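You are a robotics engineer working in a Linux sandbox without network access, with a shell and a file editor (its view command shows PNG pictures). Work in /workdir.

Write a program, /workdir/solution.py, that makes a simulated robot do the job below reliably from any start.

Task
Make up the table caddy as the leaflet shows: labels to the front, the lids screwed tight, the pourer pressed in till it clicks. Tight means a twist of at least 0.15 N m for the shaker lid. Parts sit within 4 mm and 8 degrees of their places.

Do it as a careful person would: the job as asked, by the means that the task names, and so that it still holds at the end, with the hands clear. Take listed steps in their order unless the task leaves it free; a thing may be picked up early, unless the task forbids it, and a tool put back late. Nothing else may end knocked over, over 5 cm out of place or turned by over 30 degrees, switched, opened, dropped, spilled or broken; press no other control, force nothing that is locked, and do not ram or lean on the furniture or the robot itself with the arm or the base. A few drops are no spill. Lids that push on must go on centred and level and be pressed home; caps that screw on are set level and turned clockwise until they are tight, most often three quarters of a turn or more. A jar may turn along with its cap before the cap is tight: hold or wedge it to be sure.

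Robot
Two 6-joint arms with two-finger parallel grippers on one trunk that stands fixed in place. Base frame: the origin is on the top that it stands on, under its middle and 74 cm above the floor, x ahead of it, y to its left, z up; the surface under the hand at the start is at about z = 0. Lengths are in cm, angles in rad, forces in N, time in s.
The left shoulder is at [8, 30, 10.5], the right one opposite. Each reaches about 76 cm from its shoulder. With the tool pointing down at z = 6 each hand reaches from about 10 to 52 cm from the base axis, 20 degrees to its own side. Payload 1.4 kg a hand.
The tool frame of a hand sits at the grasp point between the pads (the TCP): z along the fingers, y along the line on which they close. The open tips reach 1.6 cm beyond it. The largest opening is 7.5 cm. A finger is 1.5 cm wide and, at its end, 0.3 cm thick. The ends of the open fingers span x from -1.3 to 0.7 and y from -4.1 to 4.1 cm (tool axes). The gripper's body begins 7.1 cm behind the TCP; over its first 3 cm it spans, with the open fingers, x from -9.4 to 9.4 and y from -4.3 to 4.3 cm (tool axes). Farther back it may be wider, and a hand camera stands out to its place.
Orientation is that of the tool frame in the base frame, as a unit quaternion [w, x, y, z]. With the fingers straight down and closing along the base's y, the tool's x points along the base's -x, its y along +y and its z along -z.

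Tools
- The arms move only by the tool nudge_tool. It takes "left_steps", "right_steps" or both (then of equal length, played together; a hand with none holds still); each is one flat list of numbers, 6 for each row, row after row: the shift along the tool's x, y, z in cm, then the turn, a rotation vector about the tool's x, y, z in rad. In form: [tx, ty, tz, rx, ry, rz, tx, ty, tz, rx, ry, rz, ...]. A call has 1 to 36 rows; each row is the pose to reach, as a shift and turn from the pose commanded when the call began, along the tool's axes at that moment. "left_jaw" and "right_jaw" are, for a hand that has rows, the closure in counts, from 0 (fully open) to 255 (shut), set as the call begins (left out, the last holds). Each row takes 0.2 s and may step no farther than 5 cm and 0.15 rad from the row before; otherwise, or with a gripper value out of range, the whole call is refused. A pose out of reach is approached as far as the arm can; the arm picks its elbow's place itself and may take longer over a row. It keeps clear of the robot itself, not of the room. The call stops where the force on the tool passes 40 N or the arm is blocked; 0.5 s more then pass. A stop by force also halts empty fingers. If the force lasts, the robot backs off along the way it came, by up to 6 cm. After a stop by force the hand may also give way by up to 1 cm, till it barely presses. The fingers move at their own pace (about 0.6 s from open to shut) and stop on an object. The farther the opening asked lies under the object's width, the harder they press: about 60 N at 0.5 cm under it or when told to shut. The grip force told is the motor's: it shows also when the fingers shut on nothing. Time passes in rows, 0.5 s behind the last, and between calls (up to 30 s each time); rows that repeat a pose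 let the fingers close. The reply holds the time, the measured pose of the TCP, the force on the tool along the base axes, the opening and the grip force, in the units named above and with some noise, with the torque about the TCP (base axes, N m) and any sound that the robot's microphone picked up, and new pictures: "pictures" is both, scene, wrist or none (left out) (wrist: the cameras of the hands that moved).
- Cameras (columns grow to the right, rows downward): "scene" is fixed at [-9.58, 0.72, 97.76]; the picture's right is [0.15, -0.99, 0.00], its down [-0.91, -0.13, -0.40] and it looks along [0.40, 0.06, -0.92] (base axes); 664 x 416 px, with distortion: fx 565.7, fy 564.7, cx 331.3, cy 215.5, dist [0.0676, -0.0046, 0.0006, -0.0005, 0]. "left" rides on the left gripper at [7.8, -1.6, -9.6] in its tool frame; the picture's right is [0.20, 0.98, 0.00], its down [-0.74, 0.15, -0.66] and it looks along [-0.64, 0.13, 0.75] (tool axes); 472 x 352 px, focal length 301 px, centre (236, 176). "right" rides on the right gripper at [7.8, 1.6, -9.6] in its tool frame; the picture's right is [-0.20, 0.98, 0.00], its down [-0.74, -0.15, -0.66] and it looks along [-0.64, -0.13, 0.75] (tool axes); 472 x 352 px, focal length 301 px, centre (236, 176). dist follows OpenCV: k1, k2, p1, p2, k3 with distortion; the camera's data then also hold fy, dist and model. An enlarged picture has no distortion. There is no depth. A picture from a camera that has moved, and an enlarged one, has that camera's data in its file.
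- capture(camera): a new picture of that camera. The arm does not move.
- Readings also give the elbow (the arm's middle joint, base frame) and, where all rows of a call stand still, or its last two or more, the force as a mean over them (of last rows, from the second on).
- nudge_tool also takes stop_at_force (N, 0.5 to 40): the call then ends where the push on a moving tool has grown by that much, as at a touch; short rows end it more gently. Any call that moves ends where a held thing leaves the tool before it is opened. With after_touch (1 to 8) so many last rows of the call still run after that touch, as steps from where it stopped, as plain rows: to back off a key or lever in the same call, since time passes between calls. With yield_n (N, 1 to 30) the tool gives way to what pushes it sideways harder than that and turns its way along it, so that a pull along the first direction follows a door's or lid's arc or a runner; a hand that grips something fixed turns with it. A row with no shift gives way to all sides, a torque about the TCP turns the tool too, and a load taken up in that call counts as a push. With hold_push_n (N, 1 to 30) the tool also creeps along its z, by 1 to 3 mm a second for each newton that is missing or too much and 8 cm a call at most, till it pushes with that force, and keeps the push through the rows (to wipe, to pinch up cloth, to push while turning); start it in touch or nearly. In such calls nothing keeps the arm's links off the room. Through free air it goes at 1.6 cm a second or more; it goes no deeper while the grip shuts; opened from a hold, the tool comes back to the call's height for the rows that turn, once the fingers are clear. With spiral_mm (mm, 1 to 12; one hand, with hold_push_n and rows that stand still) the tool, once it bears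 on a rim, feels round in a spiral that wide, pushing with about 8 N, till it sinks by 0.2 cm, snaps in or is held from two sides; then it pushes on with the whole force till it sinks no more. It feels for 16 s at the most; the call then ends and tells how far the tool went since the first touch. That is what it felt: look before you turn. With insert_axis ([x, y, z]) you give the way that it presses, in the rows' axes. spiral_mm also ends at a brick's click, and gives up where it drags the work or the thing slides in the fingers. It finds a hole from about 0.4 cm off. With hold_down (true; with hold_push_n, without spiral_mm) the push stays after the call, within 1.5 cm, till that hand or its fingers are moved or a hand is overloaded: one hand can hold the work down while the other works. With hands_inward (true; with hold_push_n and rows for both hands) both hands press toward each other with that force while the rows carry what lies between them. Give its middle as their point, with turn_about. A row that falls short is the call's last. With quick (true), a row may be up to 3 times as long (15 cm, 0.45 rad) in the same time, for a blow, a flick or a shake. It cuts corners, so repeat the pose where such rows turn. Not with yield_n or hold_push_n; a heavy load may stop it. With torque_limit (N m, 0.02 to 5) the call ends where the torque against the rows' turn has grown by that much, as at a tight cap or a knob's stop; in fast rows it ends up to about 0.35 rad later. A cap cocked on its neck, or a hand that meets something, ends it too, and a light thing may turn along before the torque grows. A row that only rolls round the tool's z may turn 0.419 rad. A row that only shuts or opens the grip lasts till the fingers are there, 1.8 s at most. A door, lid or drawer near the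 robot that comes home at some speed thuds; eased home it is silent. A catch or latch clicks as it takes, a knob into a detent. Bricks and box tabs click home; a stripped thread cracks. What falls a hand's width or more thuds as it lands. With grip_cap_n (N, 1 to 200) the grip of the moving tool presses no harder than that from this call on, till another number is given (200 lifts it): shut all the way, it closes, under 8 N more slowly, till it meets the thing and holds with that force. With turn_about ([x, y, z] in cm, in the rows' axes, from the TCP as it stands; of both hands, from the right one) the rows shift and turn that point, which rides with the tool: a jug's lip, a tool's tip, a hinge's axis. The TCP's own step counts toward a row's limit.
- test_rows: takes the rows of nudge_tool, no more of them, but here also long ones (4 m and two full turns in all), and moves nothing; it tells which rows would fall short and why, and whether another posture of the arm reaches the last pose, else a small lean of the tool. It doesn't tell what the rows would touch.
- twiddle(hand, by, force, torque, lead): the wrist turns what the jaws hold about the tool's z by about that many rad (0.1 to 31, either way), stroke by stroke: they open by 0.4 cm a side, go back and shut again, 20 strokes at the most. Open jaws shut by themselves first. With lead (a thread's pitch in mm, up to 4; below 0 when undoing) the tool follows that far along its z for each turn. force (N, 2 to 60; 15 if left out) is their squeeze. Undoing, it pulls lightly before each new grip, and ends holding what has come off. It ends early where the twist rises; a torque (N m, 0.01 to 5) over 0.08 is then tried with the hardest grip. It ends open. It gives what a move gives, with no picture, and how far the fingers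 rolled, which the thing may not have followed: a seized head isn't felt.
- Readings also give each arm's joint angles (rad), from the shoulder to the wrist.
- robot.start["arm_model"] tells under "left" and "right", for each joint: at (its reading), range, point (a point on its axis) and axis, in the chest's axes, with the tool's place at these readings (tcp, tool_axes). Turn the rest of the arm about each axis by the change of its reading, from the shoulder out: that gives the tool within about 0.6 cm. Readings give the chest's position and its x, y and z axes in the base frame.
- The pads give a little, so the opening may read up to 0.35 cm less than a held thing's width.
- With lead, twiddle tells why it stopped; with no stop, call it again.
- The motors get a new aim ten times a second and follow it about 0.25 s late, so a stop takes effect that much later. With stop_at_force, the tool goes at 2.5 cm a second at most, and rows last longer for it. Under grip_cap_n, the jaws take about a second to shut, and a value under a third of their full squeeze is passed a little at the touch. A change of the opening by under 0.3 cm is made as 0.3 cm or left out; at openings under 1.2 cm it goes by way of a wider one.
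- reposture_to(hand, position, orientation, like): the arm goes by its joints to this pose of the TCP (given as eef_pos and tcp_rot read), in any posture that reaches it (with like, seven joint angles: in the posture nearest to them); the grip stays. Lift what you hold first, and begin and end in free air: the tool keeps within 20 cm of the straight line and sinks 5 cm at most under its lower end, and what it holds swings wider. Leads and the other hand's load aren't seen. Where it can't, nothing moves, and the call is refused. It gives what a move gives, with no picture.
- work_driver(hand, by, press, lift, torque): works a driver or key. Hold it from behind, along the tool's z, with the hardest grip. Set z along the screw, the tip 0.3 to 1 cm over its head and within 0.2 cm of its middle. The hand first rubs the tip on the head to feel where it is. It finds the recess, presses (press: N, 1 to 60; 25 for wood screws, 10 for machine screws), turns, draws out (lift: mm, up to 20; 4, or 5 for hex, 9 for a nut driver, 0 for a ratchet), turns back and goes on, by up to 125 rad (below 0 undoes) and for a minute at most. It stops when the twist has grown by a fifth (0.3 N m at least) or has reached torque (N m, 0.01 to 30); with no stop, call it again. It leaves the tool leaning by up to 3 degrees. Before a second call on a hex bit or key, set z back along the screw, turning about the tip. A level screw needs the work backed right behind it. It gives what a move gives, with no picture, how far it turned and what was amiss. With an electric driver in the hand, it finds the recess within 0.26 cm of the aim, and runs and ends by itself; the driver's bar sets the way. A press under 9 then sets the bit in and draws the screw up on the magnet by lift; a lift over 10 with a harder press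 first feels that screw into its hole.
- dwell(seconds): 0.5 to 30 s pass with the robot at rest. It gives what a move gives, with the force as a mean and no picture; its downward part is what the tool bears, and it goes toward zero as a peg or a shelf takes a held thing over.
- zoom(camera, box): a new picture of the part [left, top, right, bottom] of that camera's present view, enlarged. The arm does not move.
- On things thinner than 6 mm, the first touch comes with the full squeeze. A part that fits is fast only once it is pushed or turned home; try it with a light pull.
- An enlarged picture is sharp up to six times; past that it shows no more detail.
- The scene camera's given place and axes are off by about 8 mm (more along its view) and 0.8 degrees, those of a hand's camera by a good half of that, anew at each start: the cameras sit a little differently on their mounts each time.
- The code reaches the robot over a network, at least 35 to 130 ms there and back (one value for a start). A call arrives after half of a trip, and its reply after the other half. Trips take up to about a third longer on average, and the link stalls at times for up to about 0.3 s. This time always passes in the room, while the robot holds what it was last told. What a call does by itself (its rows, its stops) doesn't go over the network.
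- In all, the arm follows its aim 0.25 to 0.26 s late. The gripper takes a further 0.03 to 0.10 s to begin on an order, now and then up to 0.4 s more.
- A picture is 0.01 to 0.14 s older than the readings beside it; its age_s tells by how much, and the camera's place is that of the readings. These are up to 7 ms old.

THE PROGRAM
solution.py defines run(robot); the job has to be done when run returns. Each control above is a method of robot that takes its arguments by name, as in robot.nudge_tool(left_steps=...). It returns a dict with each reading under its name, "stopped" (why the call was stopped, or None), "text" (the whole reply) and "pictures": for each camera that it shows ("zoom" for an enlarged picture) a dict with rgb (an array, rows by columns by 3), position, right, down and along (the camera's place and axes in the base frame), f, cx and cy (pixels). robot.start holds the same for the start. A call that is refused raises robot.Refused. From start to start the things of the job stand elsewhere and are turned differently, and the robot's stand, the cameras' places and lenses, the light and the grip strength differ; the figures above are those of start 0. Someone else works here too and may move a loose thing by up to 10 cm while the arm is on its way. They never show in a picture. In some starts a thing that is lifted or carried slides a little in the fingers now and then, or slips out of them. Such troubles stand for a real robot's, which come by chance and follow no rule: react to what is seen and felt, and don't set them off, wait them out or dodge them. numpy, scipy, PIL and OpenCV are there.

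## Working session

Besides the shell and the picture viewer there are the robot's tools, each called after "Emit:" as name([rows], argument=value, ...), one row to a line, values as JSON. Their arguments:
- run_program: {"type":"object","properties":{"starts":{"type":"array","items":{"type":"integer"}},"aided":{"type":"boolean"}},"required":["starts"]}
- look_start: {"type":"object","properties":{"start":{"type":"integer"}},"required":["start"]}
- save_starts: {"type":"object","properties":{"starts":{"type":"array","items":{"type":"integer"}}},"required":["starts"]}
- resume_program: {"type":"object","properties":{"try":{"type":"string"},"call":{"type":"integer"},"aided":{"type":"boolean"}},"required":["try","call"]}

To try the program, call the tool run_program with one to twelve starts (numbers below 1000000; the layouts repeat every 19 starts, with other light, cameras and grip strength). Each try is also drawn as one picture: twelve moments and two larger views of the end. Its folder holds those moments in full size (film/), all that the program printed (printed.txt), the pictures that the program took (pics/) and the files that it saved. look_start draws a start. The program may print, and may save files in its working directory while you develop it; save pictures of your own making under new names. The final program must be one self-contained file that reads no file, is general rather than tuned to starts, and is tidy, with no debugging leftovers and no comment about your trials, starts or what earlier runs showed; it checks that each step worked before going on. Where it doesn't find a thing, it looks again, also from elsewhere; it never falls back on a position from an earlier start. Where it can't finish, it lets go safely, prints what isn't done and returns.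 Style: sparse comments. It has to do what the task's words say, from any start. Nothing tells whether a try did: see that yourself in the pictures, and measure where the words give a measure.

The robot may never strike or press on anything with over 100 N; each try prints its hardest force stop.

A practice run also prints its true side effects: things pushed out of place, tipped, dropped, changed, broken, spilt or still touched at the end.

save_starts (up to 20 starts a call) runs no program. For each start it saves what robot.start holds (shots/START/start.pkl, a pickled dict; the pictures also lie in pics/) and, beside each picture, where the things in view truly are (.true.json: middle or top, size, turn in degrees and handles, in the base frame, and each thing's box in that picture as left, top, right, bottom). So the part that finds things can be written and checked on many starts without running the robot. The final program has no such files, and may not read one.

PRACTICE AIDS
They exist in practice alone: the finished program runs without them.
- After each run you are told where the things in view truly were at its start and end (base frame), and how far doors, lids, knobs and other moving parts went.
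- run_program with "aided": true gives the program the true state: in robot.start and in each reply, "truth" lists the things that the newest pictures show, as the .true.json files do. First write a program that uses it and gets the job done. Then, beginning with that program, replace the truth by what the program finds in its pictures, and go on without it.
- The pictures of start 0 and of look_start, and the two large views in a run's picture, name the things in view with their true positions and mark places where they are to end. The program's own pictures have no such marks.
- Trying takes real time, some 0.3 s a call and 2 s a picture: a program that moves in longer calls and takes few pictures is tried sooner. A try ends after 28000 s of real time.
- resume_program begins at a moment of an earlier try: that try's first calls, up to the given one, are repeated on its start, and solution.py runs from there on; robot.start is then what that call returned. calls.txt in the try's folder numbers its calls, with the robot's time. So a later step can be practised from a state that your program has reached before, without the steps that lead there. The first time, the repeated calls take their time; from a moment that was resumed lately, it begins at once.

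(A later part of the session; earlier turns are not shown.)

```bash
cd /workdir && cat src/e_arm.py src/f_calib.py
```

```text
from d_room import *  # BUILD
from scipy.sparse.csgraph import dijkstra


# ---------------------------------------------------------------- the arms

# What sets an arm apart from its readings: foot, joint zeros, sag per N m, backlash, the camera's seat.
ERROR_MEAN = np.r_[0.2, 0, -0.07, np.zeros(6), 0, 7.5e-4, 7e-4, 0.0044, 0.0124, 0.016,
                   -0.002, -1e-4, 0, -1e-4, -2e-4, -6e-4, np.zeros(6)]
ERROR_SPREAD = np.r_[[0.06] * 3, 0.007, 0.006, 0.007, 0.028, 0.025, 0.048, 1e-5, 3e-4, 6e-4, 0.002, 0.004, 0.008,
                     [5e-4] * 6, 0.25, 0.32, 0.6, 0.006, 0.004, 0.004]
HOME = backward(pose(FLANGE[:3, :3], (33.7, 0, 12)))
COMPLIANCE = np.array([0.0125, 0.0125, 0.0125, 0.1, 0.1, 0.1])  # rad per N m
FULL_OPENING = 7.5


def picture_pose(picture):
    axes = np.c_[picture["right"], picture["down"], picture["along"]]
    return pose(Rotation.from_matrix(axes).as_matrix(), picture["position"])


class Arm:
    """One arm. Joint angles are those that its motors read; poses are where the tool truly is."""

    def __init__(self, robot, side, room):
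        self.robot, self.side, self.sign, self.room = robot, side, SIDES[side], room
        self.foot, self.errors = shift((6.0, 30.0 * self.sign, 0.0)), ERROR_MEAN.copy()
        self.way, self.other = np.zeros(6), None
        self.held = self.grip = self.leg = self.clasp = None
        self.sounds = []
        self.margin, self.random = 2.5, np.random.default_rng(0)
        self.note(robot.start)
        self.aim = self.read
        self.lens = Shot(robot.start["pictures"][side], None)
        self.seat = inv(self.read) @ picture_pose(robot.start["pictures"][side])
        self.postures, self.cameras = self.stances(), (None, None)

    def note(self, reply):
        self.reply, self.opening = reply, reply[self.side + "_opening"]
        turn = Rotation.from_quat(np.roll(reply[self.side + "_tcp_rot"], -1))
        self.read = pose(turn.as_matrix(), reply[self.side + "_eef_pos"])
        self.q = backward(inv(self.foot) @ self.read)
        self.force, self.torque = reply[self.side + "_force"], reply[self.side + "_wrist_torque"]
        self.sounds.append(str(reply.get("heard")))
        if self.held:
            self.held.T = self.tool() @ self.grip

    def base(self, errors):
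        return self.foot @ shift(errors[..., :3] + forward(HOME)[0][:3, 3] - forward(HOME + errors[..., 3:9])[0][..., :3, 3])

    def true_joints(self, q, way, errors):
        return q + errors[..., 3:9] + errors[..., 9:15] * gravity_torques(q) + errors[..., 15:21] * way

    def tool(self, q=None, way=0.0, errors=None):
        q, way = (self.q, self.way) if q is None else (q, way)
        errors = self.errors if errors is None else errors
        return self.base(errors) @ forward(self.true_joints(q, way, errors))[0]

    def mount(self, errors=None):
        return self.seat @ twist((self.errors if errors is None else errors)[..., 21:])

    def solve(self, T, way=0.0):
        true = q = backward(inv(self.base(self.errors)) @ T)
        for _ in range(2):
            q = q + true - self.true_joints(q, way, self.errors)
        return q

    def droop(self, q):
        """How far the load pulls the soft joints from their aims."""
        if not self.held:
            return 0.0
        T, points, axes = forward(q)
        lever = apply(T @ self.grip, self.held.kind.heart)[..., None, :] - points
        return COMPLIANCE * self.held.kind.weight / 100 * (np.cross(lever, -UP) * axes).sum(-1)

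    def leeway(self, q):
        return np.minimum(room_to_limits(q), room_to_limits(q + self.errors[3:9]) + 0.01)

    # ------------------------------------------------------------ room to move

    def spheres(self, Q, opening, load=None):
        T, joints, axes = forward(Q + self.errors[3:9] + self.errors[9:15] * gravity_torques(Q))
        hand = hand_spheres(self.sign, opening)
        hand = hand if load is None else np.r_[hand, load]
        elbow, wrist, centre = joints[:, 2], joints[:, 3], joints[:, 4]
        links = [elbow + (wrist - elbow) * t for t in (0.25, 0.5, 0.75, 1.0)]
        links += [centre + axes[:, 4] * d for d in (0.0, 3.5, 6.5)] + [(wrist + centre) / 2 + axes[:, 4] * 5]
        P = np.concatenate([apply(T, hand[:, :3]), np.stack(links, 1)], 1)
        return apply(self.base(self.errors), P), np.r_[hand[:, 3], [4.2] * 4, [3.5] * 4]

    def load(self):
        if not self.held:
            return None
        spheres = self.held.spheres()
        return np.c_[apply(self.grip, spheres[:, :3]), spheres[:, 3]]

    def outline(self):
        P, radii = self.spheres(self.q[None], self.opening, self.load())
        return [slab(part.min(0) - 3, part.max(0) + 3) for part in (P[0, :-8], P[0, -8:])]

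    def obstacles(self, skip=(), alone=False):
        return self.room.solids((self.held, *skip)) + ([] if alone else self.other.outline())

    def gaps(self, Q, opening=None, skip=(), load=None, alone=False):
        opening, solids = self.opening if opening is None else opening, self.obstacles(skip, alone)
        parts = np.array_split(Q, len(Q) // 1000 + 1)
        return np.concatenate([clearance(*self.spheres(part, opening, load), solids) for part in parts])

    def trace(self, a, b, step, turn):
        """Joint angles on the straight way from a to b, close enough for the given tool steps."""
        T = self.tool(np.linspace(a, b, 9))
        far, turned = apart(T[:-1], T[1:])
        return np.linspace(a, b, int(8 * max(far.max() / step, turned.max() / turn)) + 2)

    def retreat(self, q, way, distances):
        """Postures that take the tool away from that of q, leaning it outward as far as the wrist needs."""
        T, across = forward(q)[0], rot(2, q[0])
        leans = across @ rot(1, -np.arange(0, 1.2, 0.02)) @ across.T
        Q = backward(pose(leans @ T[:3, :3], T[:3, 3] + np.outer(distances, way)[:, None]))
        good = self.leeway(Q) > 0
        return Q[np.arange(len(Q)), good.argmax(1)][good.any(1)]

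    def route(self, goal):
        """Corners of a free way to the goal. A load is kept low and level."""
        ends, load, solids = np.array([self.q, goal]), self.load(), self.obstacles()
        tools, slack = self.tool(ends), np.minimum(self.gaps(ends, load=load) - 0.15, self.margin)
        ups = (tools @ self.grip)[:, :3, 2] if self.held else None

        def free(Q):
            T = self.tool(Q)
            need = [s + growth * np.maximum(norm(T[:, :3, 3] - end[:3, 3], axis=1) - 1, 0) for s, end in zip(slack, tools)]
            ok = clearance(*self.spheres(Q, self.opening, load), solids) >= np.minimum(np.min(need, 0), self.margin)
            return ok & ((T @ self.grip)[:, 2, 2] > ups[:, 2].min() - 0.25) if self.held else ok

        for growth, spread, count in ((0.25, 1, 160), (0.2, 1, 30), (0.1, 1, 70), (0.1, 3, 160), (0.03, 2, 40), (0, 2, 100)):
            if free(self.trace(self.q, goal, 1.2, 0.1)).all():
                return [goal]
            seeds = np.concatenate([self.retreat(q, way, (2, 4, 7, 11, 16, 22))
                                    for q, T in zip(ends, tools) for way in (UP, -T[:3, 2])])
            (a, b), (t, scale) = self.random.choice(np.r_[ends, seeds], (2, 1500)), self.random.random((2, 1500, 1))
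            Q = a + t * (b - a) + self.random.normal(size=(1500, 6)) * scale * spread * (0.3, 0.25, 0.2, 0.3, 0.2, 0.4)
            Q[:, 3] = np.minimum(Q[:, 3], UPPER[3] - 0.06)
            Q = np.r_[seeds, Q[self.leeway(Q) > 0][:700]]
            Q = np.r_[ends, Q[free(Q)][:count]]
            T = self.tool(Q)
            cost = norm(T[:, None, :3, 3] - T[:, :3, 3], axis=2) + 8 * norm(Q[:, None] - Q, axis=2) + 4
            if self.held:
                cost *= 1 + np.maximum(T[:, None, 2, 3], T[:, 2, 3]) / 12
            checked = set()
            while len(checked) < 250:
                length, before = dijkstra(cost, indices=1, return_predecessors=True)
                if np.isinf(length[0]):
                    break
                way = [0]
                while way[-1] != 1:
                    way.append(before[way[-1]])
                for i, j in zip(way, way[1:]):
                    if (i, j) not in checked:
                        checked.add((i, j))
                        if not free(self.trace(Q[i], Q[j], 1.2, 0.1)).all():
                            cost[i, j] = cost[j, i] = np.inf
                            break
                else:
                    return list(Q[way[1:]])
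        return None

    # ------------------------------------------------------------ moving

    def send(self, aims, jaw=None, **options):
        """Plays one call's rows and keeps track of the pose that is commanded after it."""
        rows = {self.side + "_steps": untwist(inv(self.aim) @ np.array(aims)).ravel().tolist()}
        if jaw is not None:
            rows[self.side + "_jaw"] = int(np.clip(round(255 * (1 - jaw / FULL_OPENING)), 0, 255))
        before = self.q
        self.note(self.robot.nudge_tool(**rows, **options))
        self.way = np.clip(self.way + (self.q - before) / 0.004, -1, 1)
        far, turned = apart(self.read, aims[-1])
        short = any(key.startswith(self.side + " hand out of reach") for key in self.reply)
        stopped = self.reply["stopped"] or ("out of reach" if short else None)
        self.aim = self.read if stopped else aims[-1]
        return stopped or ("blocked" if far > 4 or turned > 0.25 else None)

    def anchor(self):
        """Commands the aim outright, since rows only ever add to the last command."""
        turn = np.roll(Rotation.from_matrix(self.aim[:3, :3]).as_quat(), 1)
        with contextlib.suppress(self.robot.Refused):
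            self.note(self.robot.reposture_to(hand=self.side, position=self.aim[:3, 3].tolist(), orientation=turn.tolist(),
                                              like=self.reply[self.side + "_joint angles"]))

    def play(self, Q, **options):
        """Runs through joint angles, a row each; tells why it stopped early, if it did."""
        if not np.isfinite(Q).all():
            raise Trouble(f"out of the {self.side} arm's reach")
        aims = self.foot @ forward(Q - self.droop(Q))[0]
        for part in np.array_split(aims, (len(aims) + 35) // 36):
            stopped = self.send(part, **options)
            if stopped:
                return stopped
        return None

    def aimed(self):
        q = backward(inv(self.foot) @ self.aim)
        return q + self.droop(q)

    def travel(self, goal):
        corners = self.route(goal) if np.isfinite(goal).all() else None
        if corners is None:
            raise Trouble(f"no free way for the {self.side} arm")
        step, turn = (2.0, 0.09) if self.held else (3.5, 0.13)
        corners = [self.aimed()] + corners
        Q = np.concatenate([self.trace(a, b, step, turn)[1:] for a, b in zip(corners, corners[1:])])
        Q = np.r_[[corners[0]] * 2, Q, [goal] * 2]
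        stopped = self.play((Q[:-2] + Q[1:-1] + Q[2:]) / 3)
        self.way = np.where(np.abs(goal - corners[-2]) > 0.01, np.sign(goal - corners[-2]), self.way)
        if stopped:
            raise Trouble(f"the {self.side} arm was stopped on its way: {stopped}")
        far, turned = apart(self.tool(), self.tool(goal))
        if far > 0.85 or turned > (0.06 if self.held else 0.035):
            say(" lag", self.q - goal, far, turned)  # DEBUG
            self.anchor()

    def line(self, A, B, step=1.0, turn=0.08):
        far, turned = apart(A, B)
        t = np.linspace(0, 1, int(max(far / step, turned / turn)) + 2)[1:]
        T = between(A, B, t)
        T[:, :3, 3] = A[:3, 3] + np.outer(t, B[:3, 3] - A[:3, 3])
        return self.solve(T)

    def glide(self, T, step=1.0, **options):
        """Moves the tool straight to a pose."""
        Q = self.line(self.tool(self.aimed()), T, step)
        if not (room_to_limits(Q) > -0.04).all():
            raise Trouble(f"out of the {self.side} arm's reach")
        return self.play(np.r_[Q, Q[-1:]], **options)

    def settle(self, T, near=0.05, tries=10, strain=0.03):
        """Creeps through the joints' friction till the tool is at T."""
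        plain = self.solve(T)
        for _ in range(tries):
            far, turned = apart(self.tool(), T)
            if far < near and turned < near / 8:
                return
            miss = self.solve(T, self.way) - self.q
            turning_back = (miss * self.way < 0) & (np.abs(miss) > 0.0008)
            step = miss + 0.002 * np.sign(miss) * turning_back
            if self.play(self.trace(self.aimed(), plain + np.clip(self.aimed() + step - plain, -strain, strain), 1.0, 0.1)):
                return

    def relax(self):
        self.play(self.trace(self.aimed(), self.q, 1.0, 0.1))

    def jaws(self, opening):
        self.send([self.aim] * 4, opening)

    def emptied(self):
        return self.opening < min(0.5 * self.clasp, 0.2)

    def withdraw(self, distance):
        """Draws the hand back along its fingers, as far as it can go."""
        T = self.tool(self.aimed())
        Q = self.line(T, T @ shift(-distance * UP), 0.7)
        Q = Q[np.cumprod(room_to_limits(Q) > -0.02) > 0]
        if len(Q):
            self.play(np.r_[Q, Q[-1:]])

    def rise(self, height=26.0):
        Q = np.r_[[self.aimed()], self.retreat(self.aimed(), UP, np.arange(1.5, height - self.aim[2, 3], 1.5))]
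        if len(Q) > 1:
            self.play(np.concatenate([self.trace(a, b, 2.0, 0.1)[1:] for a, b in zip(Q, Q[1:])]))

    def park(self):
        rests = np.array([[turn * self.sign, -0.55, 0.05, -0.25, 0.0, 0.0] for turn in (0.9, 0.6, 0.3, 0.0)])
        if np.abs(self.q - rests).max(1).min() > 0.05:
            self.travel(rests[np.argmax(self.gaps(rests) > 2.5)])

    # ------------------------------------------------------------ seeing

    def blinds(self):
        """Convex pieces of the hand, in its camera's frame."""
        return [apply(inv(self.mount()), piece) for piece in finger_corners(self.opening)]

    def look(self, around=None):
        """A picture from the hand camera, enlarged round the given points."""
        half, centre = self.lens.size / 2, None
        if around is not None:
            uv = np.clip(self.lens.pixels(apply(inv(self.tool() @ self.mount()), around)), 0, self.lens.size)
            half = half * np.clip(((uv.max(0) - uv.min(0) + 24) / self.lens.size).max(), 0.2, 1)
            centre = np.clip((uv.max(0) + uv.min(0)) / 2, half, self.lens.size - half)
        if half[0] < 0.45 * self.lens.size[0]:
            box = np.r_[np.ceil(centre - half), np.floor(centre + half)].tolist()
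            picture = self.robot.zoom(camera=self.side, box=box)["pictures"]["zoom"]
        else:
            picture = self.robot.capture(camera=self.side)["pictures"][self.side]
        shot = Shot(picture, None)
        shot.arm, shot.way = self, self.way
        shot.q = backward(inv(self.foot) @ picture_pose(picture) @ inv(self.seat))
        shot.T = self.tool(shot.q, shot.way) @ self.mount()
        for piece in self.blinds():
            shot.cover(piece, 0.008 * self.margin ** 2)
        return shot

    def stances(self):
        """Many postures from which the camera looks down on the table."""
        Q = self.random.uniform((-1.7, -0.9, -1.0, -1.9, -1.25, -1.9), (1.7, 1.3, 1.1, -0.12, 1.25, 1.9), (160000, 6))
        T = np.concatenate([self.foot @ forward(part)[0] for part in np.split(Q, 16)])
        x, y, z = T[:, :3, 3].T
        keep = (z > 6) & (z < 38) & (x > 10) & (x < 56) & (y * self.sign > -20) & (T[:, 2, 2] < -0.35)
        return Q[keep & ((T @ self.seat)[:, 2, 2] < -0.25)]

    def sights(self, points):
        """For each stance: the camera's place, and which of the points are in its picture."""
        if self.cameras[0] is not self.errors:
            self.cameras = self.errors, self.tool(self.postures) @ self.mount()
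        self.lens.covered[:] = 0
        for piece in self.blinds():
            self.lens.cover(piece, 0.04)
        self.lens.covered[:8], self.lens.covered[:, :8], self.lens.covered[:, -8:] = 1, 1, 1
        Q = apply(inv(self.cameras[1]), points)
        return self.cameras[1][:, :3, 3], self.lens.open_at(self.lens.pixels(Q)) & (Q[..., 2] > 4)

    def take_stance(self, merit, bonus=None):
        """Goes to the free stance of most merit; bonus(i) may add to that of the best few."""
        merit = merit - 0.04 * norm(self.postures - self.q, axis=1)
        best = np.argsort(-merit)[:1500]
        best = best[self.gaps(self.postures[best], load=self.load()) > self.margin + 0.5]
        if self.held:
            best = best[(self.tool(self.postures[best]) @ self.grip)[:, 2, 2] > min(0.7, self.held.T[2, 2] - 0.2)]
        best = best[:40]
        if bonus:
            best = best[np.argsort([-merit[i] - bonus(i) for i in best])]
        for i in best[:4]:
            if self.route(self.postures[i]):
                self.travel(self.postures[i])
                return i
        raise Trouble(f"the {self.side} arm finds no place to look from")
from e_arm import *  # BUILD


# ---------------------------------------------------------------- calibration on the caddy

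def screen_off(shot, things):
    shot.screens = [(thing, thing.T, faces) for thing in things for faces in thing.kind.shape.bodies]
    return shot


def find_caddy(shot):
    places = grid(np.arange(24, 46, 0.6), np.arange(-22, 27, 0.6), (-0.08, 0, 0.08))
    poses = pose(rot(2, places[:, 2]), places * (1, 1, 0))
    score = sum(edge_scores(CADDY.shape, part, shot, 4, 200)[0] for part in (poses, shift((0, 0, 2)) @ poses))
    fits = [lock_on_caddy(shot, poses[i], 0.06) for i in distinct(places, score, 2.5, 5)]
    return max(fits, key=lambda fit: fit.score * fit.support)


def lock_on_caddy(shot, T, reach):
    starts = sweep(CADDY.shape, T, shot, reach) if reach else [T]
    fits = [fit_edges(CADDY.shape, start, [shot], stiffness(2, 2, 2, 0.1, 0.1, 0.1)) for start in starts]
    return max(fits, key=lambda fit: fit.score * fit.support)


class Calibration:
    """Finds the caddy's place and both arms' errors from how the caddy appears in their pictures."""

    def __init__(self, arms, caddy):
        self.arms, self.caddy, self.sightings = arms, caddy, {arm: [] for arm in arms}
        self.place = np.r_[caddy.T[:2, 3], 0.0]

    def add(self, shot, fit):
        if fit.amount < 60 or fit.support < 0.6:
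            return False
        doubt = np.linalg.inv(fit.info + 1e-3 * np.eye(6)) + np.linalg.inv(stiffness(0.03, 0.03, 0.03, 1e-3, 4e-3, 1e-3))
        self.sightings[shot.arm].append((shot.q, shot.way, inv(shot.T) @ fit.T, np.linalg.cholesky(np.linalg.inv(doubt)).T))
        return True

    def misses(self, arm, X):
        q, way, seen, weight = (np.array(part) for part in zip(*self.sightings[arm]))
        caddy, errors = pose(rot(2, X[:, 2]), X[:, :3] * (1, 1, 0))[:, None], X[:, None, 3:]
        return (weight @ untwist(inv(caddy) @ arm.tool(q, way, errors) @ arm.mount(errors) @ seen)[..., None])[..., 0]

    def update(self):
        n = len(ERROR_MEAN)
        mean, hold = np.r_[self.place, ERROR_MEAN, ERROR_MEAN], 1 / np.r_[5, 5, 0.05, ERROR_SPREAD, ERROR_SPREAD] ** 2
        x = np.concatenate([self.place] + [arm.errors for arm in self.arms])
        for scale in (100, 30, 10, 5, 5):
            H, g = np.diag(hold), hold * (x - mean)
            for k, arm in enumerate(self.arms):
                if self.sightings[arm]:
                    own = np.r_[0:3, 3 + n * k:3 + n * (k + 1)]
                    r = self.misses(arm, x[own] + 1e-5 * np.eye(n + 4, n + 3, -1))
                    r = (r / np.sqrt(1 + (r[0] ** 2).sum(1, keepdims=True) / scale ** 2)).reshape(n + 4, -1)
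                    J = (r[1:] - r[0]) / 1e-5
                    H[np.ix_(own, own)] += J @ J.T
                    g[own] += J @ r[0]
            x = x - np.linalg.solve(H, g)
        self.place, self.caddy.T = x[:3], pose(rot(2, x[2]), (x[0], x[1], 0))
        for arm, errors in zip(self.arms, x[3:].reshape(2, n)):
            arm.errors = errors

    def good(self, arm):
        if not self.sightings[arm]:
            return 0
        return int((norm(self.misses(arm, np.r_[self.place, arm.errors][None])[0], axis=1) < 6).sum())
```

```bash
cd /workdir && cat dev/harness.py dev/rep.py dev/jumps.py dev/inject.py; for s in 33 37 38 42; do echo == $s; grep -n -i -B3 -A3 "trouble" runs/029_start$s/lines.txt | cut -c1-230 | head -60; done
```

```text
import pickle,time as _time,traceback,os
np.set_printoptions(precision=2,suppress=True,linewidth=200)
FULL={'cheese':'cheese shaker','chilli':'chilli shaker','oregano':'oregano shaker','oil':'oil cruet','lid':'shaker lid','pourer':'oil pourer','sign':'table number sign','rest':'sign rest','leaflet':'caddy leaflet','caddy':'table caddy','board':'parts board'}
KINDS=dict(PARTS,caddy=CADDY,leaflet=LEAFLET,board=BOARD,cup=CUP,rest=REST)
SHOTS=[]; LINES=[]; LOUD=globals().get('LOUD',1)
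class Logged:
    def __init__(s,robot):
        s._r=robot; s.start=robot.start; s.Refused=robot.Refused; s.log=[('start',{},dict(robot.start))]; s.truth=[]; s._t(robot.start)
    def _t(s,r):
        new=[t for t in r.get('truth') or [] if 'size' in t]
        s.truth=[o for o in s.truth if not any(t['name']==o['name'] and ('lid' not in t['name'] or norm(np.subtract(t['centre'],o['centre']))<3) for t in new)]+new
    def __getattr__(s,n):
        def f(**k):
            r=getattr(s._r,n)(**k); s._t(r); s.log.append((n,k,{a:b for a,b in r.items() if a!='pictures'}))
            odd=[l for l in r['text'].split('\n') if any(w in l.lower() for w in('sound','heard','click','thud','stopped','out of reach','crack'))]
            if odd: say('  !',' '.join(odd)[:200])
            return {a:b for a,b in r.items() if a!='truth'}
        return f
def versus(th):
    ts=[t for t in ROBOT.truth if th.name in FULL and t['name'].endswith(FULL[th.name])]
    tilt=np.degrees(np.arccos(np.clip(th.T[2,2],-1,1))); own='%s %s t%.0f y%.0f'%(th.name,th.middle.round(1),tilt,np.degrees(np.arctan2(th.T[1,0],th.T[0,0])))
    if not ts: return own
    t=min(ts,key=lambda t:norm(th.middle-t['centre'])); d=th.middle-t['centre']
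    yaw=np.degrees(wrap(np.arctan2(th.T[1,0],th.T[0,0])-np.radians(t['yaw']+90),2*np.pi if th.faced else np.pi/2)) if t['tilt']<30 and not th.kind.round else 0
    bad=norm(d[:2] if th.name in('board','caddy') else d)>.4 or abs(tilt-t['tilt'])>4 or abs(yaw)>4
    return '%s%s d%s t%.0f/%d y%.0f%s'%('BAD ' if bad else '',th.name,d.round(2),tilt,t['tilt'],yaw,' faced' if th.faced else '')
def strip(s): return dict(rgb=s.rgb,f=s.f,cx=s.c[0]+.5,cy=s.c[1]+.5,T=s.T,covered=s.covered,side=s.arm.side,tint=getattr(s.arm,'tint',None))
def say(*a,arm=None,T=None,shot=None,fits=()):
    a=list(a)
    if arm:
        r,h=arm.reply,arm.side; a+=['F',r[h+'_force'],'Mz',r[h+'_wrist_torque'][2],'op',r[h+'_opening']]
        if T is not None: a+=['err',arm.tool()[:3,3]-T[:3,3],'%.1f'%(57.3*apart(arm.tool(),T)[1])]
    if shot is not None:
        SHOTS.append((len(ROBOT.log)-1,a[0].strip(),strip(shot),[(t.name,T) for t,T in fits],list(ROBOT.truth))); a+=['#%d'%(len(SHOTS)-1)]
        if ROBOT.truth: a+=[versus(Thing(t.name,t.kind,T,t.faced)) for t,T in fits]
    line=' '.join(map(str,a)); LINES.append('%d %s'%(len(ROBOT.log)-1,line))
    if len(line)-len(line.lstrip())<=LOUD: print(LINES[-1])
def snap(b,tag):
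    n=len(ROBOT.log)-1+globals().get('BASE',0)
    arms=[{k:getattr(a,k) for k in('errors','way','aim','seat','tint','margin','grip','clasp') if hasattr(a,k)}|dict(leg=a.leg and (a.leg.hold,a.leg.start,a.leg.end,a.leg.final,a.leg.cost),held=a.held and b.room.things.index(a.held),lens=dict(rgb=a.lens.rgb,f=a.lens.f,cx=a.lens.c[0]+.5,cy=a.lens.c[1]+.5)) for a in b.arms]
    pickle.dump(dict(n=n,arms=arms,things=[(t.name,t.T,t.faced) for t in b.room.things]),open(f'snap_{tag}.pkl','wb')); LINES.append(f'snap {tag} call {n} MB {peak()}')
def restore(cls,robot,path):
    global BASE
    D=pickle.load(open(path,'rb')); BASE=D['n']
    pics={h:dict(d['lens'],right=[1,0,0],down=[0,1,0],along=[0,0,1],position=[0,0,0]) for h,d in zip(SIDES,D['arms'])}
    robot.start=dict(robot.start,pictures=pics); b=cls(robot)
    for n,T,f in D['things']: b.room.add(Thing(n,KINDS[n],T,f))
    b.caddy=b.room['caddy']; x,y=b.caddy.T[:2,3]; b.room.fence(x+36,y+63,y-76)
    for a,d in zip(b.arms,D['arms']):
        for k,v in d.items():
            if k not in('lens','held'): setattr(a,k,v)
        a.leg=d.get('leg') and Leg(a,*d['leg']); a.postures=a.stances(); a.held=d['held'] and b.room.things[d['held']]
    return b
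def peak(): return __import__('resource').getrusage(0).ru_maxrss//1024
def blame(): return ' < '.join('%s:%d'%(f.name,f.lineno) for f in traceback.extract_tb(__import__('sys').exc_info()[2])[::-1][:5])
_run=run
_init=Job.__init__
def _i(s,r):
    global JOB
    JOB=s; _init(s,r)
Job.__init__=_i
def run(robot):
    global ROBOT
    ROBOT=R=Logged(robot); t=_time.process_time()
    try: _run(R)
    except Exception:
        print(' < '.join('%s:%d'%(f.name,f.lineno) for f in traceback.extract_tb(__import__('sys').exc_info()[2])[::-1]),traceback.format_exc().split('\n')[-2]); snap(JOB,'end')
    finally:
        print('calls',len(R.log),'cpu %.0f'%(_time.process_time()-t),'MB',peak()); pickle.dump(R.log,open('log.pkl','wb')); pickle.dump(SHOTS,open('shots.pkl','wb')); open('lines.txt','w').write('\n'.join(LINES)+'\n')
# rep.py RUN.. : short report from lines.txt
import sys,re,glob
for pat in sys.argv[1:]:
  for d in sorted(glob.glob(f'/workdir/runs/{pat}*')):
    L=[l for l in open(d+'/lines.txt').read().split('\n') if l and not l.startswith('snap')]; print('==',d.split('/')[-1]); out=[]
    for l in L:
        n,_,t=l.partition(' ')
        if t.startswith(' leg'):
            m=re.search(r'leg (BAD )?(\w+).*(left|right) tilt (\S+) w(\S+) cost (\S+) (.*)',t); out.append('%s %s%s %s%s w%s c%s%s'%(n,m[1] or '',m[2],m[3][0],m[4],m[5],m[6],'' if m[7]=='final' else ' via'))
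        elif '<' in t or ' lag' in t or ('!' in t and 'torque' not in t and 'snap' not in t) or (re.match(r' \w',t) and 'BAD' in t): out.append('\n'+l[:170]+'\n')
    print(' | '.join(out).replace('\n | \n','\n'), '| overs',sum(' over ' in l for l in L),'seeks',sum(' seek ' in l for l in L),'measures',sum(' measure ' in l for l in L))
# jumps.py RUNPREFIX : things whose truth jumped while no hand was near
import pickle,sys,glob,numpy as np
for pat in sys.argv[1:]:
 for d in sorted(glob.glob(f'/workdir/runs/{pat}*')):
  try: L=pickle.load(open(d+'/log.pkl','rb'))
  except Exception: continue
  last={}; out=[]; hands=None; near={}
  for i,(n,k,r) in enumerate(L):
    if 'left_eef_pos' in r: hands=np.array([r['left_eef_pos'],r['right_eef_pos']])
    if 'left the tool' in str(r.get('stopped')): out.append(f'{i} SLIP')
    ts=[t for t in r.get('truth') or [] if 'size' in t]
    for key,(c,j) in last.items():
        if np.linalg.norm(hands-c,axis=1).min()<6.5: near[key]=i
    for t in ts:
        c=np.array(t['centre']); key=t['name']
        if 'lid' in key:
            ks=[k for k in last if k.startswith('lid')]
            near_k=[k for k in ks if np.linalg.norm(last[k][0]-c)<1.0]
            if near_k: key=near_k[0]
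            elif len(ks)<3: key='lid%d'%len(ks)
            else:
                free=[k for k in ks if not any(np.linalg.norm(last[k][0]-u['centre'])<1.0 for u in ts if 'lid' in u['name'])]
                key=min(free or ks,key=lambda k:np.linalg.norm(last[k][0]-c)-20*(near.get(k,-9)>=last[k][1]))
        if key in last and np.linalg.norm(last[key][0]-c)>1.0 and near.get(key,-9)<last[key][1] and np.linalg.norm(hands-c,axis=1).min()>6.5:
            out.append(f'{last[key][1]}-{i} {key} {last[key][0]}->{c} hand {np.linalg.norm(hands-last[key][0],axis=1).min():.0f}')
        last[key]=(c,i)
  print(d.split('/')[-1],len(L),'; '.join(out[:8]))
# drops the held thing now and then, for practice
_rng=np.random.default_rng(); _left=[globals().get('DROPS',4)]; _done=set()
_travel,_play=Arm.travel,Arm.play
def travel(s,goal):
    s.doom=bool(s.held and _left[0] and id(s.held) not in _done and _rng.random()<globals().get('RATE',0.45))
    try: _travel(s,goal)
    finally: s.doom=False
def play(s,Q,**k):
    if not getattr(s,'doom',False): return _play(s,Q,**k)
    s.doom=False; n=int(_rng.integers(1,len(Q)+1)); _left[0]-=1; _done.add(id(s.held))
    stopped=_play(s,Q[:n],**k)
    if stopped: return stopped
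    say(' INJECT',s.held.name,n,len(Q),s.held.middle.round(1),'bottom %.1f'%s.held.corners[:,2].min())
    s.jaws(s.opening+0.9); s.jaws(0)
    return 'injected'
Arm.travel,Arm.play=travel,play
== 33
119-259  leg oregano d[-0.03 -0.1   0.  ] t0/0 y1 faced left tilt -15 w4.6 cost 1.1 final
120-262    pregrasp 0.22 0.00 149 [0.51 0.34 0.14] #47 BAD oregano d[-4.42 -7.84  0.14] t0/0 y3 faced
121-262   grasp:1748 < fetch:1925 < pocket:1958 < persist:2142
122:snap trouble263 call 262 MB 488
123-267   caddy at 0.83 380 [-0.55 -0.38 -0.2 ] #48 BAD caddy d[-0.43 -0.44 -0.4 ] t1/0 y-0
124-269    measure oregano 1 0.20 0.22 145 0.00 #49 BAD oregano d[-3.69 -8.87  0.4 ] t18/0 y54 faced
125-277    seek oregano 0.81 0.64 353 0.77 [29. 20.  0.]
--
149-319    measure oregano 2 0.71 0.57 263 0.70 #59 oregano d[-0.02  0.    0.  ] t0/0 y-0 faced
150-319  pocketed oregano d[-0.02  0.    0.  ] t0/0 y-0 faced
151-319   pocket:1966 < persist:2142
152:snap trouble320 call 319 MB 488
153-325   caddy at 0.74 244 [ 0.67 -0.03  0.24] #60 BAD caddy d[ 0.19 -0.46  0.04] t0/0 y-0
154-327    measure oregano 1 0.73 0.64 121 0.64 #61 oregano d[ 0.21 -0.02  0.  ] t0/0 y-0 faced
155-329    measure oregano 2 0.76 0.63 254 0.69 #62 oregano d[ 0.14 -0.05  0.  ] t0/0 y-0 faced
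--
442-883    caddy 0.84 44 [-0.15  0.33  0.05 -0.06  0.1   0.64] #135 caddy d[ 0.06 -0.14 -0.15] t0/0 y0
443-883  posted sign d[ 0.04  0.05 -0.08] t0/0 y0 faced [ 1.86 -0.82 -1.09] lean 0.0
444-883   post:2082 < persist:2142
445:snap trouble884 call 883 MB 488
446-888   caddy at 0.78 277 [0.06 0.36 0.26] #136 caddy d[ 0.25 -0.11  0.06] t0/0 y0
447-890    measure sign 1 0.94 0.91 80 0.70 #137 BAD sign d[0.04 0.25 0.48] t0/0 y0 faced
448-892    measure sign 2 0.87 0.83 184 0.42 #138 BAD sign d[0.17 0.28 0.48] t0/0 y0 faced
== 37
75-175    lower F [0.1, -0.6, 9.8] Mz 0.01 op 4.56 err [0.02 0.02 0.59] 0.7
76-179   ! left hand out of reach, approached as far as the arm can: row 20 (row 20: the arm would meet the robot's body; short by 0.2 cm and 0.14 rad)
77-179   travel:938 < take_stance:1055 < close_up:1507 < measure:1515 < inspect:1529
78:snap trouble180 call 179 MB 440
79-184   caddy at 0.84 370 [0.03 0.13 0.17] #23 caddy d[ 0.08  0.08 -0.03] t1/0 y0
80-186    measure oregano 1 0.81 0.72 157 0.63 #24 oregano d[-0.04  0.    0.  ] t0/0 y0 faced
81-188    measure oregano 2 0.84 0.71 312 0.64 #25 oregano d[-0.09 -0.05  0.  ] t0/0 y0 faced
== 38
== 42
18-81    hold 0.76 0.59 115 [ 0.01  0.07 -0.03  0.    0.09  0.24] #3 cheese d[ 0.09  0.14 -0.18] t1/1 y0 faced
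19-82   ! stopped in row 6 (left hand): the held thing left the tool; the commanded pose is now the measured one
20-82   travel:938 < poise:1802 < pocket:1959 < persist:2142
21:snap trouble83 call 82 MB 440
22-92    seek cheese 0.85 0.64 451 0.90 [40. 29.  1.]
23-94   caddy at 0.87 480 [ 0.11 -0.08  0.06] #4 caddy d[ 0.21 -0.11 -0.14] t0/0 y0
24-96    measure cheese 1 0.77 0.61 156 0.85 #5 cheese d[-0.07  0.21  0.  ] t0/0 y1
```

```bash
cd /workdir && sed -n 125,158p runs/029_start33/lines.txt | cut -c1-220; echo ...; sed -n 415,475p runs/029_start33/lines.txt | cut -c1-220; python dev/jumps.py 029
```

```text
277    seek oregano 0.81 0.64 353 0.77 [29. 20.  0.]
279    measure oregano 1 0.79 0.64 149 0.85 #50 oregano d[ 0.05 -0.08  0.  ] t0/0 y1
279    marks [ nan  nan 0.91  nan]
281    measure oregano 2 0.80 0.66 300 0.67 #51 oregano d[-0.03 -0.01  0.  ] t0/0 y1 faced
281  leg oregano d[-0.03 -0.01  0.  ] t0/0 y1 faced left tilt -15 w4.6 cost 1.1 final
284    pregrasp 0.77 0.81 150 [0.02 0.01 0.02] #52 oregano d[ 0.02 -0.01  0.02] t0/0 y1 faced
291    shut F [-0.6, 0.8, 0.8] Mz 0.01 op 4.55 err [ 0.03 -0.02  0.02] 0.2
293    hold 0.70 0.68 100 [ 0.09 -0.03 -0.    0.15  0.22  0.04] #53 oregano d[ 0.08 -0.09 -0.1 ] t1/1 y0 faced
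295    hold 0.79 0.84 100 [-0.02 -0.    0.03  0.04  0.15 -0.08] #54 oregano d[ 0.12 -0.15 -0.17] t0/1 y-0 faced
295    caddy 0.79 214 [ 0.53  0.32 -0.05  0.03  0.37  0.68] #55 caddy d[ 0.07 -0.13 -0.25] t0/0 y0
295    poise F [-3.4, 1.1, -2.6] Mz -0.01 op 4.55 err [-0.82 -0.31 -0.13] 0.6
298    hold 0.77 0.82 99 [ 0.02  0.   -0.04 -0.   -0.07  0.05] #56 oregano d[ 0.11 -0.1  -0.11] t1/1 y0 faced
298    caddy 0.80 196 [ 0.54  0.36 -0.07  0.02  0.35  0.69] #57 caddy d[ 0.08 -0.09 -0.27] t0/0 y0
298    poise F [-2.4, 1.1, -2.1] Mz 0.01 op 4.55 err [-0.01  0.01  0.08] 0.3
304    over F [-0.4, 1.3, -2.2] Mz -0.04 op 4.55 err [0.02 0.07 0.02] 0.2
305    lower F [-1.5, 0.3, -1.9] Mz 0.04 op 4.55 err [ 0.13 -0.04  0.35] 0.4
306    lower F [-0.1, -1.3, -0.5] Mz 0.0 op 4.55 err [-0.12  0.05  0.02] 0.3
307    lower F [0.2, 0.1, -0.4] Mz 0.01 op 4.55 err [-0.04 -0.02 -0.1 ] 0.3
308    lower F [0.9, -0.3, -0.9] Mz 0.03 op 4.55 err [-0.04 -0.01 -0.07] 0.1
309    lower F [0.7, -0.1, -0.7] Mz 0.0 op 4.55 err [ 0.02 -0.03  0.08] 0.2
310    lower F [1.4, -0.2, -1.0] Mz 0.0 op 4.55 err [ 0.   -0.02  0.04] 0.4
311    lower F [-0.9, 1.3, 3.5] Mz -0.01 op 4.55 err [ 0.01 -0.    0.29] 0.2
316    measure oregano 1 0.70 0.62 129 0.58 #58 oregano d[-0.08  0.04  0.  ] t0/0 y-0
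316    marks [0.9   nan  nan 0.19]
319    measure oregano 2 0.71 0.57 263 0.70 #59 oregano d[-0.02  0.    0.  ] t0/0 y-0 faced
319  pocketed oregano d[-0.02  0.    0.  ] t0/0 y-0 faced
319   pocket:1966 < persist:2142
snap trouble320 call 319 MB 488
325   caddy at 0.74 244 [ 0.67 -0.03  0.24] #60 BAD caddy d[ 0.19 -0.46  0.04] t0/0 y-0
327    measure oregano 1 0.73 0.64 121 0.64 #61 oregano d[ 0.21 -0.02  0.  ] t0/0 y-0 faced
329    measure oregano 2 0.76 0.63 254 0.69 #62 oregano d[ 0.14 -0.05  0.  ] t0/0 y-0 faced
329  leg oregano d[ 0.14 -0.05  0.  ] t0/0 y-0 faced left tilt -15 w4.6 cost 2.0 final
332    pregrasp 0.79 0.78 128 [-0.1  -0.   -0.08] #63 oregano d[ 0.04 -0.05 -0.08] t0/0 y-0 faced
337    shut F [-0.5, -0.7, -0.6] Mz 0.03 op 4.55 err [-0.01  0.03 -0.02] 0.1
...
840    over F [-1.5, 0.8, -0.8] Mz 0.02 op 5.5 err [-0.03  0.03 -0.02] 0.2
841    lower F [-0.3, -0.2, -0.7] Mz -0.01 op 5.5 err [0.06 0.01 0.18] 0.1
842    lower F [1.2, -0.1, 3.6] Mz 0.05 op 5.5 err [ 0.34 -0.14  0.34] 1.1
843    lower F [0.4, -0.5, 3.9] Mz -0.02 op 5.5 err [ 0.26 -0.1   0.71] 1.3
849    over F [-0.3, 0.7, -0.1] Mz 0.0 op 5.5 err [ 0.   -0.01  0.01] 0.1
850    lower F [0.0, -0.8, 0.8] Mz 0.03 op 5.5 err [ 0.06 -0.02  0.25] 0.2
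851    lower F [-0.9, 0.3, -0.5] Mz -0.02 op 5.5 err [ 0.32 -0.07  0.34] 1.0
852    lower F [1.9, -0.8, 0.0] Mz 0.01 op 5.5 err [ 0.33 -0.09  0.44] 1.1
853    lower F [2.7, -0.7, 1.0] Mz 0.01 op 5.5 err [ 0.34 -0.14  0.19] 1.3
854    lower F [0.6, 1.5, -0.2] Mz 0.02 op 5.5 err [ 0.38 -0.18  0.36] 1.1
855    lower F [1.4, -1.1, 1.2] Mz -0.02 op 5.5 err [ 0.4  -0.15  0.31] 1.2
856    lower F [2.3, 0.4, 1.4] Mz 0.03 op 5.5 err [ 0.37 -0.26  0.35] 1.3
857    lower F [0.9, 1.1, 0.0] Mz -0.01 op 5.5 err [ 0.41 -0.21  0.36] 1.3
858    lower F [3.4, -1.0, 2.2] Mz 0.04 op 5.5 err [ 0.4  -0.18  0.32] 1.5
859    lower F [2.0, -0.7, 0.8] Mz 0.01 op 5.5 err [ 0.4  -0.17  0.44] 1.4
860    lower F [2.0, 0.5, 1.0] Mz -0.05 op 5.5 err [ 0.44 -0.13  0.34] 1.5
861    lower F [3.0, 0.2, 0.5] Mz -0.01 op 5.5 err [ 0.49 -0.17  0.31] 1.4
862    lower F [2.4, -0.7, 1.1] Mz 0.06 op 5.5 err [ 0.52 -0.15  0.38] 1.5
863    lower F [3.9, -0.7, 0.7] Mz 0.05 op 5.5 err [ 0.51 -0.23  0.3 ] 1.6
865    caddy 0.66 77 [ 0.07  0.06 -0.03  0.    0.41  0.53] #127 BAD caddy d[ 0.29 -0.41 -0.23] t0/0 y0
865    side -4.0 0.78 25 [ 0.55 -0.03  0.23] F [-2.2, 0.9, -2.0] Mz 0.04 op 5.5 #128 sign d[ 0.21  0.11 -0.03] t4/4 y1 faced
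870    caddy 0.67 80 [ 0.08 -0.23 -0.09  0.08  0.33  0.59] #129 BAD caddy d[ 0.29 -0.71 -0.29] t0/0 y0
870    side -2.1 0.76 28 [ 0.52 -0.03  0.22] F [0.0, -0.5, 0.1] Mz -0.03 op 5.5 #130 sign d[ 0.2  -0.02 -0.02] t2/3 y0 faced
875    caddy 0.66 86 [ 0.08  0.13 -0.01 -0.01  0.32  0.53] #131 BAD caddy d[ 0.29 -0.35 -0.21] t0/0 y0
875    side -0.3 0.80 35 [ 0.65 -0.05  0.23] F [0.7, -1.0, -0.2] Mz -0.03 op 5.5 #132 sign d[ 0.28 -0.09 -0.04] t1/1 y0 faced
881    gauge 0.92 #133 sign d[0.03 0.23 0.07] t0/0 y0 faced
883    gauge 1.01 #134 sign d[ 0.04  0.05 -0.08] t0/0 y0 faced
883    caddy 0.84 44 [-0.15  0.33  0.05 -0.06  0.1   0.64] #135 caddy d[ 0.06 -0.14 -0.15] t0/0 y0
883  posted sign d[ 0.04  0.05 -0.08] t0/0 y0 faced [ 1.86 -0.82 -1.09] lean 0.0
883   post:2082 < persist:2142
snap trouble884 call 883 MB 488
888   caddy at 0.78 277 [0.06 0.36 0.26] #136 caddy d[ 0.25 -0.11  0.06] t0/0 y0
890    measure sign 1 0.94 0.91 80 0.70 #137 BAD sign d[0.04 0.25 0.48] t0/0 y0 faced
892    measure sign 2 0.87 0.83 184 0.42 #138 BAD sign d[0.17 0.28 0.48] t0/0 y0 faced
892  leg BAD sign d[0.17 0.28 0.48] t0/0 y0 faced left tilt -30 w5.6 cost 5.8 final
895    pregrasp 0.94 0.77 70 [-0.17 -0.17 -0.72] #139 sign d[ 0.    0.1  -0.25] t0/0 y0 faced
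901    shut F [1.3, -0.4, 1.9] Mz 0.01 op 5.5 err [ 0.02 -0.02 -0.1 ] 0.4
903    hold 0.77 0.22 57 [-0.04 -0.02 -0.    0.07  0.86  0.14] #140 sign d[ 0.09  0.   -0.31] t1/0 y0 faced
905    hold 0.73 0.11 57 [-0.01 -0.    0.    0.03  0.2   0.09] #141 sign d[ 0.07 -0.01 -0.37] t0/1 y-0 faced
905    caddy 0.91 10 [-0.26  0.   -0.05  0.   -0.01 -0.01] #142 caddy d[ 0.   -0.11 -0.25] t0/0 y0
905    poise F [2.6, -0.8, 1.8] Mz -0.02 op 5.5 err [ 0.31 -0.22 -0.11] 0.6
910    hold 0.73 0.07 57 [-0.   -0.01  0.   -0.    0.14  0.04] #143 sign d[ 0.03 -0.03 -0.33] t0/1 y-1 faced
910    caddy 0.91 12 [-0.26 -0.   -0.05  0.02 -0.   -0.13] #144 caddy d[ 0.01 -0.11 -0.25] t0/0 y0
910    poise F [0.8, -0.1, -0.6] Mz 0.01 op 5.5 err [-0.07 -0.   -0.01] 0.2
913    caddy 0.75 134 [-0.13  0.07 -0.02  0.02  0.58 -0.1 ] #145 caddy d[ 0.15 -0.04 -0.22] t1/0 y0
913    side -1.1 0.81 46 [0.4  0.01 0.07] F [0.8, -0.1, -0.6] Mz 0.01 op 5.5 #146 sign d[ 0.27 -0.02 -0.26] t1/1 y-1 faced
918    over F [0.4, 0.0, 0.3] Mz 0.0 op 5.5 err [ 0.01  0.01 -0.02] 0.2
919    lower F [0.1, 0.0, 0.4] Mz 0.01 op 5.5 err [-0.06  0.08  0.25] 0.4
920    lower F [-0.1, 0.2, 1.4] Mz 0.01 op 5.5 err [ 0.05 -0.01  0.3 ] 0.4
921    lower F [1.2, 0.3, 0.5] Mz 0.02 op 5.5 err [-0.01 -0.01 -0.07] 0.4
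922    lower F [0.0, -0.7, -0.4] Mz -0.02 op 5.5 err [-0.01 -0.02 -0.24] 0.3
923    lower F [-1.2, 0.2, -0.4] Mz -0.01 op 5.5 err [-0.04 -0.07 -0.03] 0.2
924    lower F [0.5, -0.6, 0.7] Mz -0.02 op 5.5 err [0.01 0.01 0.16] 0.1
925    lower F [0.5, 0.1, 0.1] Mz 0.03 op 5.5 err [ 0.05 -0.   -0.1 ] 0.1
926    lower F [-0.5, 0.3, -1.0] Mz 0.03 op 5.5 err [-0.06  0.   -0.14] 0.1
927    lower F [-3.1, 0.6, -1.6] Mz -0.01 op 5.5 err [0.06 0.05 0.14] 0.2
928    lower F [0.6, 0.0, 0.3] Mz 0.0 op 5.5 err [-0.04  0.01  0.12] 0.2
929    lower F [-2.3, 0.0, 1.8] Mz 0.0 op 5.5 err [-0.02  0.02  0.12] 0.1
930    lower F [-3.0, 0.7, 3.7] Mz -0.01 op 5.5 err [-0.01  0.    0.53] 0.6
932    caddy 0.70 85 [-0.07  0.05 -0.09  0.05  0.35 -0.01] #147 caddy d[ 0.21 -0.06 -0.29] t0/0 y0
932    side -0.3 0.73 15 [-0.05 -0.01 -0.07] F [-0.8, 0.1, -0.6] Mz 0.02 op 5.5 #148 BAD sign d[ 0.3   0.09 -0.32] t0/1 y0 faced
029_start33 948 260-261 oregano shaker [24.  12.   4.1]->[28.9 20.1  4.1] hand 7
029_start37 728 
029_start38 607 
029_start42 655 82 SLIP
```

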